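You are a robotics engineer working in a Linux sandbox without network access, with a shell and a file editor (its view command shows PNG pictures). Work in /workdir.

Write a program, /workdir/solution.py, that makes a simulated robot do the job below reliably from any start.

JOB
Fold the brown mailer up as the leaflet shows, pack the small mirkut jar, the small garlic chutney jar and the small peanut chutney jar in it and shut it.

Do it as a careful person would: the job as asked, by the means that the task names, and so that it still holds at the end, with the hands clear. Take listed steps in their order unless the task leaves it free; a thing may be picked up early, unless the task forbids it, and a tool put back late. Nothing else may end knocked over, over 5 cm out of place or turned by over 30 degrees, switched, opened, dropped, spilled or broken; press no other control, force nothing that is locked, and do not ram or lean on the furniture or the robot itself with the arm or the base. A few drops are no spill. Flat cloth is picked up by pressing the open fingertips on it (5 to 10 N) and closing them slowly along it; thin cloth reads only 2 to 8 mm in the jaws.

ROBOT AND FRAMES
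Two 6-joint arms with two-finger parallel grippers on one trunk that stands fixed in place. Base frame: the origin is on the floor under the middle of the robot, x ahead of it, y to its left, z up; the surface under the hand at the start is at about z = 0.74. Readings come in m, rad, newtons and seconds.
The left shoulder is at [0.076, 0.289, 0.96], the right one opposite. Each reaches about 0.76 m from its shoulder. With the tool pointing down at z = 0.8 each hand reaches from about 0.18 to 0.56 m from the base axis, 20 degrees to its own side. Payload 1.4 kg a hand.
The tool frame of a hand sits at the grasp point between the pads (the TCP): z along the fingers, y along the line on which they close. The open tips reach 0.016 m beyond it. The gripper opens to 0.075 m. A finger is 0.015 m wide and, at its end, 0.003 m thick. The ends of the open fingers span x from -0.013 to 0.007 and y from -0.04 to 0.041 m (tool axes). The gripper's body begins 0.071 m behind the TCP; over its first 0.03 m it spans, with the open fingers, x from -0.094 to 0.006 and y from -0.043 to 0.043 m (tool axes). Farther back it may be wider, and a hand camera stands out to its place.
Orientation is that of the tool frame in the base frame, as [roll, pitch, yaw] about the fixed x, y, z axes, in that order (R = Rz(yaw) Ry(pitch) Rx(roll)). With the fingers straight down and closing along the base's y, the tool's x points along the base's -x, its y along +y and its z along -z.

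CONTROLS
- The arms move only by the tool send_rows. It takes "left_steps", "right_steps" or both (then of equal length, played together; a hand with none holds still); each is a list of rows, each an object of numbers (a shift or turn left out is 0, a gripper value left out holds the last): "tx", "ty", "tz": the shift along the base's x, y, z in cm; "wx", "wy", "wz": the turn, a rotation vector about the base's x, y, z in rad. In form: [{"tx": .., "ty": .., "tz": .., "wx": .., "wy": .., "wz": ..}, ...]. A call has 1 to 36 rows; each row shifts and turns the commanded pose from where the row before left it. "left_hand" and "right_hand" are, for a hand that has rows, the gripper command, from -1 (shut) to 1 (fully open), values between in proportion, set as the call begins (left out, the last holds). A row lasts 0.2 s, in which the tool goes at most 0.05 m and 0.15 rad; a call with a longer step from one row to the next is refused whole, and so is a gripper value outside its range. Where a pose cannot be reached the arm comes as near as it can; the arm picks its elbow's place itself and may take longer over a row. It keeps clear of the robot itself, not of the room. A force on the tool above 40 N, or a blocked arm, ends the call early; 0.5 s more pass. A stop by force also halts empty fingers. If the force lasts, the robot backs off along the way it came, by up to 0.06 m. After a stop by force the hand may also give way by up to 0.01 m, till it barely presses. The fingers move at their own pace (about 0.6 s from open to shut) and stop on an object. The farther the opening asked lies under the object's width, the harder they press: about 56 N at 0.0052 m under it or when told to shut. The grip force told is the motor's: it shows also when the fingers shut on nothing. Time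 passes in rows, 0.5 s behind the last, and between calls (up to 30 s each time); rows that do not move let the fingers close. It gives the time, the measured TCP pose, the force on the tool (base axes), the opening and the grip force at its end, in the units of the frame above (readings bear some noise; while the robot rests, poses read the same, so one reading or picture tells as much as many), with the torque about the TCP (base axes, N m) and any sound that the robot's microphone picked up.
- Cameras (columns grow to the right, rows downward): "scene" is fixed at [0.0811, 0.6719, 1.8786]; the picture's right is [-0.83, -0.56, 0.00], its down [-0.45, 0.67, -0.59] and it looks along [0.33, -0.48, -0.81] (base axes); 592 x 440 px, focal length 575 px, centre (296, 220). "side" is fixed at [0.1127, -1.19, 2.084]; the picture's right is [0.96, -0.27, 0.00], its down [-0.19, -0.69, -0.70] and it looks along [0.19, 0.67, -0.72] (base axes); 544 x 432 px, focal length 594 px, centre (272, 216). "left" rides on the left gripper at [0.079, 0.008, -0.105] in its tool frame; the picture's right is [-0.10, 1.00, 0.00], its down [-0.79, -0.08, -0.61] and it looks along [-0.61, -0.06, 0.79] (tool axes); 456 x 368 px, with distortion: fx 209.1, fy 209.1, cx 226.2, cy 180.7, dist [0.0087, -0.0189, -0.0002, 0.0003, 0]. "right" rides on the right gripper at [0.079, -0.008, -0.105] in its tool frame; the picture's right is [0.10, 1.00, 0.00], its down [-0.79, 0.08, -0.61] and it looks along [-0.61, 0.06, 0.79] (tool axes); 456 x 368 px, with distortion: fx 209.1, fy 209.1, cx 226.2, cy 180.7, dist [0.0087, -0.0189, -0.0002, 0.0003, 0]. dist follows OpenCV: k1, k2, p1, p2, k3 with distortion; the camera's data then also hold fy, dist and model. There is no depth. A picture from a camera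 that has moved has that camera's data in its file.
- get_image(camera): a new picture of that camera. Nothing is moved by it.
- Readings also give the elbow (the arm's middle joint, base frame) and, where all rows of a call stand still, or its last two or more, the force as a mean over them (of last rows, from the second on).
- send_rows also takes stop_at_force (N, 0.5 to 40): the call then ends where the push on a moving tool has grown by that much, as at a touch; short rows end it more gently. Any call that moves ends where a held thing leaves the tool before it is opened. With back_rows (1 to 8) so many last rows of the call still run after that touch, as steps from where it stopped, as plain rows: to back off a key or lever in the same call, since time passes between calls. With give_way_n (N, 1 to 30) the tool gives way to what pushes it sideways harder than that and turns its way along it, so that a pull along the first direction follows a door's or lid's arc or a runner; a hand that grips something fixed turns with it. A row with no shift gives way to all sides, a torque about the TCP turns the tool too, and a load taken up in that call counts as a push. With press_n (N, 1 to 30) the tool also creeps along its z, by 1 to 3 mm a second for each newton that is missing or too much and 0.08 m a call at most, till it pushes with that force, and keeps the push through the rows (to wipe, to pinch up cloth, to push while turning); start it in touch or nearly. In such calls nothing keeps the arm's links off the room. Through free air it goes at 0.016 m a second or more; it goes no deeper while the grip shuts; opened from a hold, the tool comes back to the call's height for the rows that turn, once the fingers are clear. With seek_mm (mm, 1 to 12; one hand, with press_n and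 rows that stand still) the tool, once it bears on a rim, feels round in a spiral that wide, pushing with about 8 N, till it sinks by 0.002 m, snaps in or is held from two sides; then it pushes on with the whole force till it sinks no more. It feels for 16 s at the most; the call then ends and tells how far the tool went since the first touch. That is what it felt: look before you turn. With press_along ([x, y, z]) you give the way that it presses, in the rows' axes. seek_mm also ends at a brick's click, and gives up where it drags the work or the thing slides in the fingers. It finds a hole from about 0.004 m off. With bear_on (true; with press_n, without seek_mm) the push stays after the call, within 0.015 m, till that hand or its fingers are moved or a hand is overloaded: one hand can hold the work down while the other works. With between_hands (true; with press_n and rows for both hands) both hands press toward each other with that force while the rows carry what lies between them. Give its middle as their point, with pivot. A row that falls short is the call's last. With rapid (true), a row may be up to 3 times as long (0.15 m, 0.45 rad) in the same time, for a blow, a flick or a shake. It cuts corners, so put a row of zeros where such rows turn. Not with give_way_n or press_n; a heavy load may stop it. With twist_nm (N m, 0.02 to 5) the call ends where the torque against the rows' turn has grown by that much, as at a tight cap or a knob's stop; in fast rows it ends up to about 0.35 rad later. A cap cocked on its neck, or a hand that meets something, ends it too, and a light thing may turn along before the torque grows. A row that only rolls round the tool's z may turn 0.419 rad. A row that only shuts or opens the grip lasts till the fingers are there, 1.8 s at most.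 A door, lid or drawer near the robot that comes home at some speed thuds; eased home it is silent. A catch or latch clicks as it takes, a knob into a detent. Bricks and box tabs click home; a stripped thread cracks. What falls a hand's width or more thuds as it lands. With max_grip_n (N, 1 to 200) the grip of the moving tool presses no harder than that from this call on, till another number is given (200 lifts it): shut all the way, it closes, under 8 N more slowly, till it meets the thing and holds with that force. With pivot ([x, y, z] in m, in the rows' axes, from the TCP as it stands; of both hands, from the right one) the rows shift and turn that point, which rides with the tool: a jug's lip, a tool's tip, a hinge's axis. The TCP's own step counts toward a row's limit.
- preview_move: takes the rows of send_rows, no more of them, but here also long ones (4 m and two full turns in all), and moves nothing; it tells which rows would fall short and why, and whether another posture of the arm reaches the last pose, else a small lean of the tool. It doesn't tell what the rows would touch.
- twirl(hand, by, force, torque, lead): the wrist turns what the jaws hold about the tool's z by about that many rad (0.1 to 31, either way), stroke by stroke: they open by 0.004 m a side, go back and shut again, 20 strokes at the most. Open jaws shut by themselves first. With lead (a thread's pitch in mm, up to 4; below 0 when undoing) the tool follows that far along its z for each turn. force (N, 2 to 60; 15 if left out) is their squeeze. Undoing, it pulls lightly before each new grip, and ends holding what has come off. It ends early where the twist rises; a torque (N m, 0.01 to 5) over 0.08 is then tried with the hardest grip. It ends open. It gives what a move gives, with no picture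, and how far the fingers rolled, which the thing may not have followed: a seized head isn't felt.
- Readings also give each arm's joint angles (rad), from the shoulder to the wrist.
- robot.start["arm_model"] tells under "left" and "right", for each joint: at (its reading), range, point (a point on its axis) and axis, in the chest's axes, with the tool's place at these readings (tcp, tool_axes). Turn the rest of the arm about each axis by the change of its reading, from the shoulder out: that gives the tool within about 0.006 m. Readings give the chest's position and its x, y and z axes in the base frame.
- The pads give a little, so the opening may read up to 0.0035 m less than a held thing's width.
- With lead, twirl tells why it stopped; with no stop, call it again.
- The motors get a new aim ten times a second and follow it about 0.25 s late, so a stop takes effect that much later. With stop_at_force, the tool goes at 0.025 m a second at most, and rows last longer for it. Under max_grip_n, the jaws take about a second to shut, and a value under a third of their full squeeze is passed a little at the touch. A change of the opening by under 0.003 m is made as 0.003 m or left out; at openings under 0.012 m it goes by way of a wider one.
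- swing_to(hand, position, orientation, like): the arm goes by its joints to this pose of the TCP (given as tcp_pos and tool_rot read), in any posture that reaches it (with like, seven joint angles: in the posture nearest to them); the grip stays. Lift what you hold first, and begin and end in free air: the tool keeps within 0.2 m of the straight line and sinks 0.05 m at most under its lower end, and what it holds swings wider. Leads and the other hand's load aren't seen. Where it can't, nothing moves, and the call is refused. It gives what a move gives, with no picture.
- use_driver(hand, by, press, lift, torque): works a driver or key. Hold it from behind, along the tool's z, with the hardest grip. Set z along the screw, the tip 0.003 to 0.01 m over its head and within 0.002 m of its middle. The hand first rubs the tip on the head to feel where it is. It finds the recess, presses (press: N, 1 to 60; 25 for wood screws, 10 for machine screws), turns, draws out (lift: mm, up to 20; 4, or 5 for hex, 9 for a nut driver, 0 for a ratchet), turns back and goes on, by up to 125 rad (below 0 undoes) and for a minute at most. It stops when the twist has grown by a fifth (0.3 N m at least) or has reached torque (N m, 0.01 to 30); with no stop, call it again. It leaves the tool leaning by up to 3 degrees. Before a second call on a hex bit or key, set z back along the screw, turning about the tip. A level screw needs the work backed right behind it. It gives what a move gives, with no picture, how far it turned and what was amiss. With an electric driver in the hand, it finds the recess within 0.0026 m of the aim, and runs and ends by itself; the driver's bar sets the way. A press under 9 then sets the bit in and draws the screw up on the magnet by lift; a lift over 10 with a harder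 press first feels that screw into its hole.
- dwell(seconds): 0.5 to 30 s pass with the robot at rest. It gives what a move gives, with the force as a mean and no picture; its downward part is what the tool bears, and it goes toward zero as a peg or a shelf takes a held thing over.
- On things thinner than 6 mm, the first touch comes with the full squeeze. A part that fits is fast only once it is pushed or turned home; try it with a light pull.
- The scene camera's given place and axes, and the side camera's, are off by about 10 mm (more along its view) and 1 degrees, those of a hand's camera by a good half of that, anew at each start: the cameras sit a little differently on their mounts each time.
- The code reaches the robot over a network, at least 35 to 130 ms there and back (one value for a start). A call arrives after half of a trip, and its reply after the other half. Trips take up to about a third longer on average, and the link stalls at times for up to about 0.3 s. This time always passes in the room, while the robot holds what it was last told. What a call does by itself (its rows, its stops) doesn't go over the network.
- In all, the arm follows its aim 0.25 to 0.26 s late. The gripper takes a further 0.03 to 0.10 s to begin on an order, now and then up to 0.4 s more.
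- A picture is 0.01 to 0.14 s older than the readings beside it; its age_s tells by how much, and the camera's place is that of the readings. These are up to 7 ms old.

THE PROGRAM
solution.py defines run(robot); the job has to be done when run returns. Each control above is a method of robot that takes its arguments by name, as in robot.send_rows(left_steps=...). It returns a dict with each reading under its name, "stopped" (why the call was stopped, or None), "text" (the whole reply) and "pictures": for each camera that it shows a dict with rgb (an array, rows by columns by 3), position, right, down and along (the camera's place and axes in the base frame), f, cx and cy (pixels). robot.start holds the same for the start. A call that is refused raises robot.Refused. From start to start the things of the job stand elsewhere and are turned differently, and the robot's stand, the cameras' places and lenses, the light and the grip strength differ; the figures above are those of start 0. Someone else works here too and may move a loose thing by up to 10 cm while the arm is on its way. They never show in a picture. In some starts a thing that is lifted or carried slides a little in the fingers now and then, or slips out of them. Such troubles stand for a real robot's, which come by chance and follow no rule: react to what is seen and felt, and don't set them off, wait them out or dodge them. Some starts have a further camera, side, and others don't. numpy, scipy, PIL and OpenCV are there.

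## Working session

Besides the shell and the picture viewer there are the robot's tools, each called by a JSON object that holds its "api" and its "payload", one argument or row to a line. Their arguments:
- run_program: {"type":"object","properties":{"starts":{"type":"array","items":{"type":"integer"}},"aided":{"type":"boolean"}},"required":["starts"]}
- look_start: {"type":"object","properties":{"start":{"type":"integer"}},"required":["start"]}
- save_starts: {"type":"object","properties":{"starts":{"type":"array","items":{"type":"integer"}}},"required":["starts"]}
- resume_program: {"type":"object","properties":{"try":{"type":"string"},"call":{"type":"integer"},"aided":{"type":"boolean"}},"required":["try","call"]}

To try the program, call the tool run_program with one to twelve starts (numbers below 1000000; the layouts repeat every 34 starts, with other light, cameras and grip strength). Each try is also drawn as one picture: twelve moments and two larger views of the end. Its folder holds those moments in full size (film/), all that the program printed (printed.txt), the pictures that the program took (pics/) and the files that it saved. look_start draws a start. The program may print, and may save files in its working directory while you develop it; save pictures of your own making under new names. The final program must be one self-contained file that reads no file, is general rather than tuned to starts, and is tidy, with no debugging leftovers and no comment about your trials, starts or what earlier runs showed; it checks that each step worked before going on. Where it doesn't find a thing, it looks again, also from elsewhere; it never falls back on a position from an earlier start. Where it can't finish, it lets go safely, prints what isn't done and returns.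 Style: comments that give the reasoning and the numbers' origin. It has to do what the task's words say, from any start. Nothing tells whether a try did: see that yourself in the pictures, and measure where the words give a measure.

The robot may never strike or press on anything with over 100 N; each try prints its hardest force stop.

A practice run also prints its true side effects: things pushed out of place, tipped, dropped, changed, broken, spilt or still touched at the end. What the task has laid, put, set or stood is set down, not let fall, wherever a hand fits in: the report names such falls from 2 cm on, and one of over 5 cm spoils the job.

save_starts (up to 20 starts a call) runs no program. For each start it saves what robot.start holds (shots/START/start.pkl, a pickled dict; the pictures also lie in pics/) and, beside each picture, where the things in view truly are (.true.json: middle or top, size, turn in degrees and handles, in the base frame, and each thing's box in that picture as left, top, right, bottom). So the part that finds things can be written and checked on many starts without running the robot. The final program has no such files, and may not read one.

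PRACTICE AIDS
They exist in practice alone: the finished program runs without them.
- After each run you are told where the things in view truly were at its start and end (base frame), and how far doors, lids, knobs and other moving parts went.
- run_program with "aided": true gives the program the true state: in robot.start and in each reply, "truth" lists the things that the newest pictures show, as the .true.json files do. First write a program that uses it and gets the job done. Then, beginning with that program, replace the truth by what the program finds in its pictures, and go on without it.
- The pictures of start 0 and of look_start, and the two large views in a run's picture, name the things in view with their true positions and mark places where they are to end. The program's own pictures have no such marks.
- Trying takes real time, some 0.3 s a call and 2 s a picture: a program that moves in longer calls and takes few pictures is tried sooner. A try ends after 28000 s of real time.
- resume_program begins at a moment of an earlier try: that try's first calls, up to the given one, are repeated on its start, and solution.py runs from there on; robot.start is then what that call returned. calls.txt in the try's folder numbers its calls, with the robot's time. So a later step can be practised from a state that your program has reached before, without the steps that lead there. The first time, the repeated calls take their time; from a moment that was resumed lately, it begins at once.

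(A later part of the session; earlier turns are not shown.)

{"api": "run_program", "payload": {
  "starts": [0],
  "aided": true
}}

```text
start 0: the program crashed; ended at 192 s after 62 calls; force stops 0; side effects: none; picture: runs/040_start0/film.png
truly, at the start (base frame, m): brown mailer middle [0.384, 0.118, 0.741], turned -84.0 degrees; small mirkut jar middle [0.551, -0.104, 0.766], turned -152.0 degrees; brown mailer inside top [0.388, 0.118, 0.743], turned -84.0 degrees; small garlic chutney jar middle [0.563, -0.185, 0.766], turned -152.0 degrees; small peanut chutney jar middle [0.575, -0.266, 0.766], turned -152.0 degrees; brown mailer front wall middle [0.295, 0.108, 0.741], turned to 0.0 degrees (shut 90.0, open 0.0); brown mailer right front ear middle [0.309, -0.011, 0.741], turned to -0.0 degrees (shut 90.0, open 0.0); brown mailer right outer wall middle [0.398, -0.014, 0.741], turned to -0.0 degrees (shut 90.0, open 0.0); brown mailer left front ear middle [0.283, 0.228, 0.741], turned to -0.0 degrees (shut 90.0, open 0.0); brown mailer right wall top middle [0.402, -0.05, 0.741], turned to 0.0 degrees (shut 90.0, open 0.0); brown mailer back wall middle [0.474, 0.127, 0.741], turned to -0.0 degrees (shut 90.0, open 0.0); brown mailer left outer wall middle [0.37, 0.249, 0.741], turned to -0.0 degrees (shut 90.0, open 0.0); brown mailer right back ear middle [0.485, 0.008, 0.741], turned to 0.0 degrees (shut 90.0, open 0.0); rice tin middle [0.365, -0.585, 0.762], turned -90.0 degrees; brown mailer right inner wall middle [0.406, -0.086, 0.741], turned to 0.0 degrees (shut 90.0, open 0.0); brown mailer left wall top middle [0.366, 0.286, 0.741], turned to 0.0 degrees (shut 90.0, open 0.0)
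truly, at the end (base frame, m): brown mailer middle [0.396, 0.118, 0.741], turned -80.0 degrees; small mirkut jar middle [0.551, -0.104, 0.766], turned -152.0 degrees; brown mailer inside top [0.4, 0.119, 0.743], turned -80.0 degrees; small garlic chutney jar middle [0.563, -0.185, 0.766], turned -152.0 degrees; small peanut chutney jar middle [0.575, -0.266, 0.766], turned -152.0 degrees; brown mailer right wall top middle [0.427, -0.048, 0.742], turned to 0.9 degrees (shut 90.0, open 0.0); brown mailer right inner wall middle [0.433, -0.084, 0.742], turned to -0.0 degrees (shut 90.0, open 0.0); brown mailer right outer wall middle [0.42, -0.012, 0.742], turned to 0.0 degrees (shut 90.0, open 0.0); brown mailer right back ear middle [0.459, 0.029, 0.781], turned to 81.9 degrees (shut 90.0, open 0.0); brown mailer right front ear middle [0.335, -0.015, 0.757], turned to -1.5 degrees (shut 90.0, open 0.0); brown mailer left wall top middle [0.366, 0.284, 0.742], turned to 0.3 degrees (shut 90.0, open 0.0); brown mailer left back ear middle [0.424, 0.223, 0.781], turned to 82.6 degrees (shut 90.0, open 0.0); brown mailer left lid wing middle [0.478, 0.246, 0.854], turned to 0.1 degrees (shut 90.0, open 0.0); brown mailer left inner wall middle [0.359, 0.32, 0.742], turned to -0.0 degrees (shut 90.0, open 0.0); brown mailer left outer wall middle [0.373, 0.248, 0.742], turned to 0.0 degrees (shut 90.0, open 0.0); brown mailer right lid wing middle [0.518, 0.026, 0.854], turned to 0.1 degrees (shut 90.0, open 0.0)
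truly, parts that move: brown mailer front wall turns from 90 (shut) to 0 (open) degrees: 0 at the start, -0.9 to 97.6 on the way, 30.8 at the end; brown mailer right front ear turns from 90 (shut) to 0 (open) degrees: -0 at the start, -1.6 to -0 on the way, -1.5 at the end; brown mailer right outer wall turns from 90 (shut) to 0 (open) degrees: -0 at the start, -0 to 2.4 on the way, 0 at the end; brown mailer left front ear turns from 90 (shut) to 0 (open) degrees: -0 at the start, -0.4 to -0 on the way, -0.4 at the end; brown mailer right wall top turns from 90 (shut) to 0 (open) degrees: 0 at the start, 0 to 0.9 on the way, 0.9 at the end; brown mailer back wall turns from 90 (shut) to 0 (open) degrees: -0 at the start, -0 to 84.8 on the way, 67.1 at the end; brown mailer left outer wall turns from 90 (shut) to 0 (open) degrees: -0 at the start, -0 to 2.5 on the way, 0 at the end; brown mailer right back ear turns from 90 (shut) to 0 (open) degrees: 0 at the start, -1.7 to 141.5 on the way, 81.9 at the end
[24] lifted: (406,119,45) y7 t52 F=5 B=51 rO=2 lO=2
[62] front held: (392,116,0) y6 t0 F=88 B=20
[64] front: (392,116,0) y6 t0 F=52 B=20
== front call 19
[102] back held: (387,117,1) y8 t0 F=52 B~20 rbe=-2 L=10
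[108] back: (387,117,1) y8 t0 F=52 B=78
== back call 28
[115] ready: (387,117,0) y8 t0 F=52 B=78
[118] hooked: (387,117,0) y8 t0 F=52 B=85 rbe=65
[122] again: (387,117,0) y8 t0 F=52 B=78 rbe=32
[129] ear held: (387,117,0) y8 t0 F=52 B=66 rbe=142
[161] front ear: (396,118,1) y10 t0 F=31 B~66 rfe=-2 rbe=82
[169] ready: (396,118,0) y10 t0 F=31 B=66 rfe=-2 rbe=82 lbe=2
[171] hooked: (396,118,0) y10 t0 F~31 B=82 rbe=82 lbe=67
[176] again: (396,118,0) y10 t0 F=31 B=78 rbe=82 lbe=33
[183] ear held: (396,118,0) y10 t0 F=31 B=67 rbe=82 lbe=143
Traceback (most recent call last):
  File "solution.py", line 944, in run
    job.locate(); job.fold_back_ear(W,K); job.locate(); job.fold_front_ear(W,K); snap(rig,'ears')
                                                        ~~~~~~~~~~~~~~~~~~^^^^^
  File "solution.py", line 786, in fold_front_ear
    rig.swing({worker: raised(ear(5, 25), 60)}, gaps={worker: 0.045})
    ~~~~~~~~~^^^^^^^^^^^^^^^^^^^^^^^^^^^^^^^^^^^^^^^^^^^^^^^^^^^^^^^^
  File "solution.py", line 534, in swing
    raise Unfinished('a place is out of reach')
<run_path>.Unfinished: a place is out of reach
```

```bash
cd /workdir; ls; wc -l src/*.py tools/*
```

```text
__pycache__
cache
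pics
runs
shots
solution.py
src
start0
tools
v
   91 src/a_base.py
   77 src/b_mailer.py
  175 src/c_view.py
  235 src/d_arm.py
   71 src/e_setup.py
  150 src/f_fold.py
   24 tools/calfit.py
   36 tools/calfit2.py
  139 tools/dbg.py
   70 tools/dev.py
   50 tools/fingerfit.py
   45 tools/kin.py
    9 tools/lib.py
    2 tools/mk.sh
   51 tools/model.py
   57 tools/off.py
   54 tools/pnp.py
   23 tools/sheet.py
   29 tools/tmpl.py
   16 tools/touch.py
 1404 total
```

```bash
cd /workdir; cat src/a_base.py src/b_mailer.py src/d_arm.py
```

```text
"""Fold a flat roll-end mailer, pack three jars in it and shut it.

Lengths are in metres unless a name or comment says mm; angles that describe the
mailer or the lean of a hand are in degrees. Poses are 4 x 4 matrices.
"""
import cv2
import numpy as np
from scipy.optimize import least_squares
from scipy.spatial.transform import Rotation

X, Y, Z = np.eye(3)
TABLE = 0.74      # height of the work surface
ROW = 0.2         # seconds that a row of send_rows lasts
MAX_GAP = 0.075   # the gripper's full opening
TIP = 0.016       # the fingertips reach this far beyond the TCP


class Unfinished(Exception):
    """A step could not be done; the text says which."""


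# ---------------------------------------------------------------- geometry

def unit(v):
    v = np.asarray(v, float)
    return v / np.linalg.norm(v, axis=-1, keepdims=True)


def exp(w):
    """Rotation matrix of a rotation vector."""
    return cv2.Rodrigues(np.asarray(w, float))[0]


def log(R):
    """Rotation vector of a rotation matrix."""
    return Rotation.from_matrix(R[:3, :3]).as_rotvec()


def turn(axis, degrees):
    return exp(np.asarray(axis, float) * np.radians(degrees))


def pose(R=np.eye(3), p=(0, 0, 0)):
    T = np.eye(4)
    T[:3, :3], T[:3, 3] = R, p
    return T


def inverse(T):
    return pose(T[:3, :3].T, -T[:3, :3].T @ T[:3, 3])


def apply(T, points):
    return np.asarray(points, float) @ T[:3, :3].T + T[:3, 3]


def about(point, R):
    """The motion that turns by R about a point."""
    return pose(R, point - R @ point)


def nudged(T, x):
    """T shifted by x[:3] and turned in place by x[3:]."""
    return pose(exp(x[3:6]) @ T[:3, :3], T[:3, 3] + x[:3])


def offset(A, B):
    """The six numbers by which B has to be nudged to become A."""
    return np.r_[A[:3, 3] - B[:3, 3], log(A[:3, :3] @ B[:3, :3].T)]


def on_table(x, y, yaw):
    return pose(turn(Z, yaw), (x, y, TABLE))


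def yaw_of(T):
    return np.degrees(np.arctan2(T[1, 0], T[0, 0]))


def mm(*v):
    return np.array(v, float) / 1000


def ramp(v, low, high):
    return np.clip((v - low) / (high - low), 0, 1)


def jacobian(f, x, r):
    return np.column_stack([(f(x + 1e-5 * e) - r) / 1e-5 for e in np.eye(len(x))])


# ---------------------------------------------------------------- the mailer
# The mailer's frame has its origin under the middle of the bottom panel, x toward the
# lid, y to the left. All figures are the die-cut's dimensions in mm, as it lies flat.

CARD = 0.003  # thickness


class Panel:
    def __init__(self, parent, crease, outward, outline):
        self.parent = parent
        self.crease = mm(*crease, 1.5)       # creases run in the card's middle plane
        self.outward = np.asarray(outward, float)
        self.axis = np.cross(outward, Z)     # a positive angle folds the panel up
        self.outline = np.array([mm(x, y, 1.5) for x, y in outline])


def cut_panels():
    def whole(half):
        return half + [(x, -y) for x, y in half[::-1]]

    panels = {
        'bottom': Panel(None, (0, 0), X, whole([(-56.5, 98.2), (56.5, 98.2)])),
        'front': Panel('bottom', (-56.5, 0), -X,
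                       whole([(-113, 4), (-116, 8), (-123.5, 11.5), (-123.5, 95), (-56.5, 95)])),
        'back': Panel('bottom', (56.5, 0), X, whole([(56.5, 95), (123.5, 95)])),
        'lid': Panel('back', (123.5, 0), X, whole([(123.5, 87.7), (234, 87.7)])),
        'tuck': Panel('lid', (234, 0), X, whole([(234, 83), (276, 83), (285, 80), (292.5, 73.5), (296, 63)])),
    }
    ear = [(60.5, 95), (60.5, 144), (64, 147.5), (106, 147.5), (119.8, 123), (121.7, 95)]
    wing = [(127, 87.7), (131, 104), (140, 119), (155, 133), (174, 145.5), (208, 145.5), (228, 87.7)]
    for side, s in (('left', 1), ('right', -1)):
        for name, parent, crease, outline in (
                ('front ear', 'front', 95, [(-x, y) for x, y in ear]),
                ('back ear', 'back', 95, ear),
                ('outer', 'bottom', 98.2, [(-58, 98.2), (-58, 165.5), (58, 165.5), (58, 98.2)]),
                ('rim', side + ' outer', 165.3, [(-54, 165.3), (-54, 172), (54, 172), (54, 165.3)]),
                ('inner', side + ' rim', 172, [(-54, 172), (-51, 237), (51, 237), (54, 172)]),
                ('wing', 'lid', 87.7, wing)):
            panels[f'{side} {name}'] = Panel(parent, (0, s * crease), s * Y, [(x, s * y) for x, y in outline])
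    return panels


PANELS = cut_panels()


def fold(angles):
    """For each panel, the motion from its flat place to its folded one."""
    frames = {'bottom': np.eye(4)}
    for name, panel in PANELS.items():
        if panel.parent:
            frames[name] = frames[panel.parent] @ about(panel.crease, turn(panel.axis, angles.get(name, 0)))
    return frames


def cut_edges(step=5):
    """Points along the flat blank's outer edge, their outward normals and their panels."""
    polygons = {name: (p.outline[:, :2] * 1000).astype('f') for name, p in PANELS.items()}
    points, normals, owners = [], [], []
    for name, polygon in polygons.items():
        sense = np.sign(cv2.contourArea(polygon, True))
        for a, b in zip(polygon, np.roll(polygon, -1, 0)):
            normal = sense * unit([b[1] - a[1], a[0] - b[0]])
            n = max(1, int(np.linalg.norm(b - a) / step))
            for t in (np.arange(n) + 0.5) / n:
                p = a + t * (b - a)
                # Slits narrower than 6 mm show no clean table colour.
                if all(cv2.pointPolygonTest(other, tuple(map(float, p + normal * d)), False) < 0
                       for other in polygons.values() for d in (1, 6)):
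                    points.append(mm(*p, 1.5))
                    normals.append([*normal, 0])
                    owners.append(name)
    return np.array(points), np.array(normals), np.array(owners)


EDGE_POINTS, EDGE_NORMALS, EDGE_OWNERS = cut_edges()


# ---------------------------------------------------------------- arms

class Arm:
    """One arm's kinematics, with the errors of its readings.

    The readings come from the motors. The true tool pose follows from them by an offset
    in each joint and a small shift of the arm's foot; both are fitted to pictures.
    """
    JOINTS = [0, 1, 3, 4, 5, 6]  # the third of the seven readings is a fixed link
    STIFFNESS = np.array([75, 75, 80, 10, 10.5, 5])  # N m per radian that a joint trails its command

    def __init__(self, side, start):
        model, chest = start['arm_model'][side], np.array(start['chest position'])
        self.side = side
        self.rest = np.array(model['at'])[self.JOINTS]
        self.limits = np.array(model['range'])[self.JOINTS]
        self.pivots = np.array(model['point'])[self.JOINTS] + chest
        self.axes = unit(np.array(model['axis'])[self.JOINTS])
        self.rest_tool = pose(Rotation.from_matrix(np.array(model['tool_axes']).T).as_matrix(),
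                              model['tcp'] + chest)
        self.errors = np.zeros(12)
        self.sightings = []
        self.read(start)
        self.mount = inverse(self.reading) @ given_pose(start['pictures'][side])
        self.resync()

    def read(self, reply):
        def get(name):
            return np.array(reply[f'{self.side}_{name}'])
        self.reading = pose(Rotation.from_euler('xyz', get('tool_rot')).as_matrix(), get('tcp_pos'))
        self.q = get('joint angles')[self.JOINTS]
        self.gap = float(get('finger_gap'))
        self.force = get('ft_force')

    def resync(self):
        """Take the arm's place as its command, as the robot does after a stop."""
        self.command, self.command_q = self.reading, self.q

    def chain(self, q):
        """Tool pose, and each joint's pivot and axis, at these joint angles."""
        T, pivots, axes = np.eye(4), [], []
        for pivot, axis, angle in zip(self.pivots, self.axes, q - self.rest):
            pivots.append(T[:3, :3] @ pivot + T[:3, 3])
            axes.append(T[:3, :3] @ axis)
            T = T @ about(pivot, exp(axis * angle))
        return T @ self.rest_tool, np.array(pivots), np.array(axes)

    def solve(self, T, q):
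        """Joint angles near q for the tool pose T, and by how much they miss it (m)."""
        for _ in range(40):
            now, pivots, axes = self.chain(q)
            miss = offset(T, now) * [1, 1, 1, 0.2, 0.2, 0.2]  # a radian counts as 0.2 m
            if np.linalg.norm(miss) < 2e-5:
                break
            J = np.vstack([np.cross(axes, now[:3, 3] - pivots).T, 0.2 * axes.T])
            step = J.T @ np.linalg.solve(J @ J.T + 2e-5 * np.eye(6), miss)
            q = np.clip(q + step * min(1, 0.4 / np.abs(step).max()), *self.limits.T)
        return q, np.linalg.norm(miss)

    def foot(self, errors):
        return pose(p=errors[6:9]) @ about(self.pivots[0], exp(errors[9:]))

    def true(self, reading, q, errors=None):
        errors = self.errors if errors is None else errors
        return self.foot(errors) @ self.chain(q + errors[:6])[0] @ inverse(self.chain(q)[0]) @ reading

    @property
    def tool(self):
        """Where the tool truly is."""
        return self.true(self.reading, self.q)

    @property
    def aim(self):
        """Where the tool would be if it did not trail its command."""
        return self.true(self.command, self.command_q)

    def command_for(self, T, q):
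        """The command that truly gives T, its joint angles, and the miss if out of reach."""
        flexed = inverse(self.foot(self.errors)) @ T
        limits = self.limits
        self.limits = limits + self.errors[:6, None] + [0.02, -0.02]
        q, miss = self.solve(flexed, q + self.errors[:6])
        self.limits = limits
        q = q - self.errors[:6]
        return self.chain(q)[0], q, miss

    def posture(self, T):
        """Joint angles for T with the elbow up, from no matter where, and the miss."""
        reach = T[:3, 3] - 0.2 * T[:3, 2] - self.pivots[0]
        tries = []
        for roll in (0, 1.5, -1.5):
            q = np.array([-np.arctan2(reach[1], reach[0]) * -self.axes[0, 2], 0.8, 1.5, 0.5, np.pi / 2, roll])
            tries.append(self.command_for(T, q)[1:])
            if tries[-1][1] < 1e-4:
                break
        return min(tries, key=lambda t: t[1])

    def pushing(self, T, force, at=(0, 0, TIP)):
        """The pose to aim for so that the tool, held up at T, pushes with this force at its point `at`."""
        q, _ = self.posture(T)
        _, pivots, axes = self.chain(q + self.errors[:6])
        torques = np.cross(axes, apply(T, at) - pivots) @ np.asarray(force, float)
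        ahead = q + torques / self.STIFFNESS
        return self.true(self.chain(ahead)[0], ahead) @ inverse(self.true(self.chain(q)[0], q)) @ T

    def calibrate(self):
        """Fit the errors to the camera poses sighted so far."""
        # Expected sizes: 2 degrees a joint; 20 mm and 1 degree at the foot.
        expected = np.r_[[0.035] * 6, [0.02] * 3, 0.015, 0.015, 0.03]

        def misses(errors):
            return np.concatenate([weight @ offset(seen, self.true(reading, q, errors) @ self.mount)
                                   for reading, q, seen, weight in self.sightings] + [errors / expected])
        self.errors = least_squares(misses, self.errors, loss='soft_l1', f_scale=2, x_scale=1e-2, xtol=1e-4).x


def hand(point, heading=0, lean=0, spin=0, at=(0, 0, TIP), side=0):
    """A tool pose that has the tool point `at` on `point`.

    The fingers point down, swung by `side` to the left of `heading` and by `lean` toward it. With spin 0 the camera
    trails and the fingers close across the heading; spin turns the tool about its own
    axis, anticlockwise as seen from above.
    """
    R = turn(Z, heading) @ turn(Y, -lean) @ turn(X, side) @ turn(Z, spin) @ np.diag([-1.0, 1.0, -1.0])
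    return pose(R, np.asarray(point, float) - R @ np.asarray(at, float))


def blend(A, B, t):
    return nudged(A, t * offset(B, A))


class Rig:
    """The robot, moved and seen in true coordinates."""

    def __init__(self, robot):
        self.robot = robot
        self.arms = {side: Arm(side, robot.start) for side in ('left', 'right')}
        self.left, self.right = self.arms.values()
        self.fixed = {name: given_pose(picture) for name, picture in robot.start['pictures'].items()
                      if name not in self.arms}
        self.reply = robot.start

    def look(self, camera):
        picture = self.robot.get_image(camera=camera)['pictures'][camera]
        if camera in self.fixed:
            return View(picture, self.fixed[camera])
        arm = self.arms[camera]
        return View(picture, arm.tool @ arm.mount)

    def take(self, reply):
        self.reply = reply
        for arm in self.arms.values():
            arm.read(reply)

    def move(self, paths, speed=0.15, hold=0, gaps=None, **options):
        """Lead each arm of `paths` through its poses, in step; False if it was stopped."""
        paths = {arm: [path] if isinstance(path, np.ndarray) else list(path) for arm, path in paths.items()}
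        tracks = {arm: [arm.aim] for arm in paths}
        for k in range(max(map(len, paths.values()))):
            legs = {arm: (tracks[arm][-1], path[k] if k < len(path) else tracks[arm][-1])
                    for arm, path in paths.items()}
            spans = np.array([offset(b, a) for a, b in legs.values()])
            # A row may turn 0.15 rad; slow moves also turn more slowly.
            n = max(np.linalg.norm(spans[:, :3], axis=1).max() / (speed * ROW),
                    np.linalg.norm(spans[:, 3:], axis=1).max() / min(0.135, 0.05 + speed))
            n = max(1, int(np.ceil(n - 0.01)))
            for arm, (a, b) in legs.items():
                tracks[arm] += [blend(a, b, (i + 1) / n) for i in range(n)]
        plans = {arm: [(arm.command, arm.command_q)] for arm in paths}
        for poses in zip(*[track[1:] for track in tracks.values()]):
            _, goals, misses = zip(*[arm.command_for(T, plans[arm][-1][1]) for arm, T in zip(paths, poses)])
            if max(misses) > 0.02:
                raise Unfinished('a place is out of reach')
            # Near the edge of its reach an arm swings more than the path asks: add rows there.
            spans = np.array([offset(arm.chain(q)[0], plans[arm][-1][0]) for arm, q in zip(paths, goals)])
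            n = int(np.ceil(max(np.linalg.norm(spans[:, :3], axis=1).max() / 0.049,
                                np.linalg.norm(spans[:, 3:], axis=1).max() / 0.148, 1)))
            for arm, q in zip(paths, goals):
                begin, end = plans[arm][-1][0], arm.chain(q)[0]
                plans[arm] += [(blend(begin, end, (i + 1) / n), q) for i in range(n)]
        for plan in plans.values():
            plan += plan[-1:] * hold
        return self.play(plans, gaps or {}, options)

    def swing(self, goals, speed=0.25, hold=0, gaps=None):
        """Take each arm to its pose by turning its joints evenly; for free air only."""
        paths = {}
        for arm, T in goals.items():
            q, miss = arm.posture(T)
            if miss > 0.02:
                raise Unfinished('a place is out of reach')
            paths[arm] = (arm.command_q, q)
        n = 0
        while True:  # as many rows as it takes to keep each within the limits of a row
            n += 1
            plans = {arm: [(arm.chain(q)[0], q) for q in np.linspace(*ends, n + 1)] for arm, ends in paths.items()}
            for arm, plan in plans.items():
                plan[0] = (arm.command, arm.command_q)
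            spans = np.array([offset(b[0], a[0]) for plan in plans.values() for a, b in zip(plan, plan[1:])])
            excess = max(np.linalg.norm(spans[:, :3], axis=1).max() / min(0.049, speed * ROW),
                         np.linalg.norm(spans[:, 3:], axis=1).max() / 0.148)
            if excess <= 1:
                break
            n = max(n, int(n * excess) - 1) if n < 3 else n
        for plan in plans.values():
            plan += plan[-1:] * hold
        return self.play(plans, gaps or {}, {})

    def play(self, plans, gaps, options):
        count = len(next(iter(plans.values()))) - 1
        for first in range(0, count, 36):
            last, call = min(first + 36, count), dict(options)
            for arm, plan in plans.items():
                steps = [offset(plan[i + 1][0], plan[i][0]) * [100, 100, 100, 1, 1, 1] for i in range(first, last)]
                call[arm.side + '_steps'] = [dict(zip(('tx', 'ty', 'tz', 'wx', 'wy', 'wz'), np.round(s, 6).tolist()))
                                             for s in steps]
                if arm in gaps:
                    call[arm.side + '_hand'] = float(np.clip(2 * gaps[arm] / MAX_GAP - 1, -1, 1))
            self.take(self.robot.send_rows(**call))
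            for arm, plan in plans.items():
                arm.command, arm.command_q = plan[last]
            if self.reply['stopped'] or any('out of reach' in key for key in self.reply):
                for arm in self.arms.values():
                    arm.resync()
                return False
        return True

    def grip(self, gaps, hold=3, **options):
        """Set the openings of these arms and wait for the fingers."""
        return self.move({arm: [] for arm in gaps}, hold=hold, gaps=gaps, **options)

    def dwell(self, seconds):
        self.take(self.robot.dwell(seconds=seconds))
```

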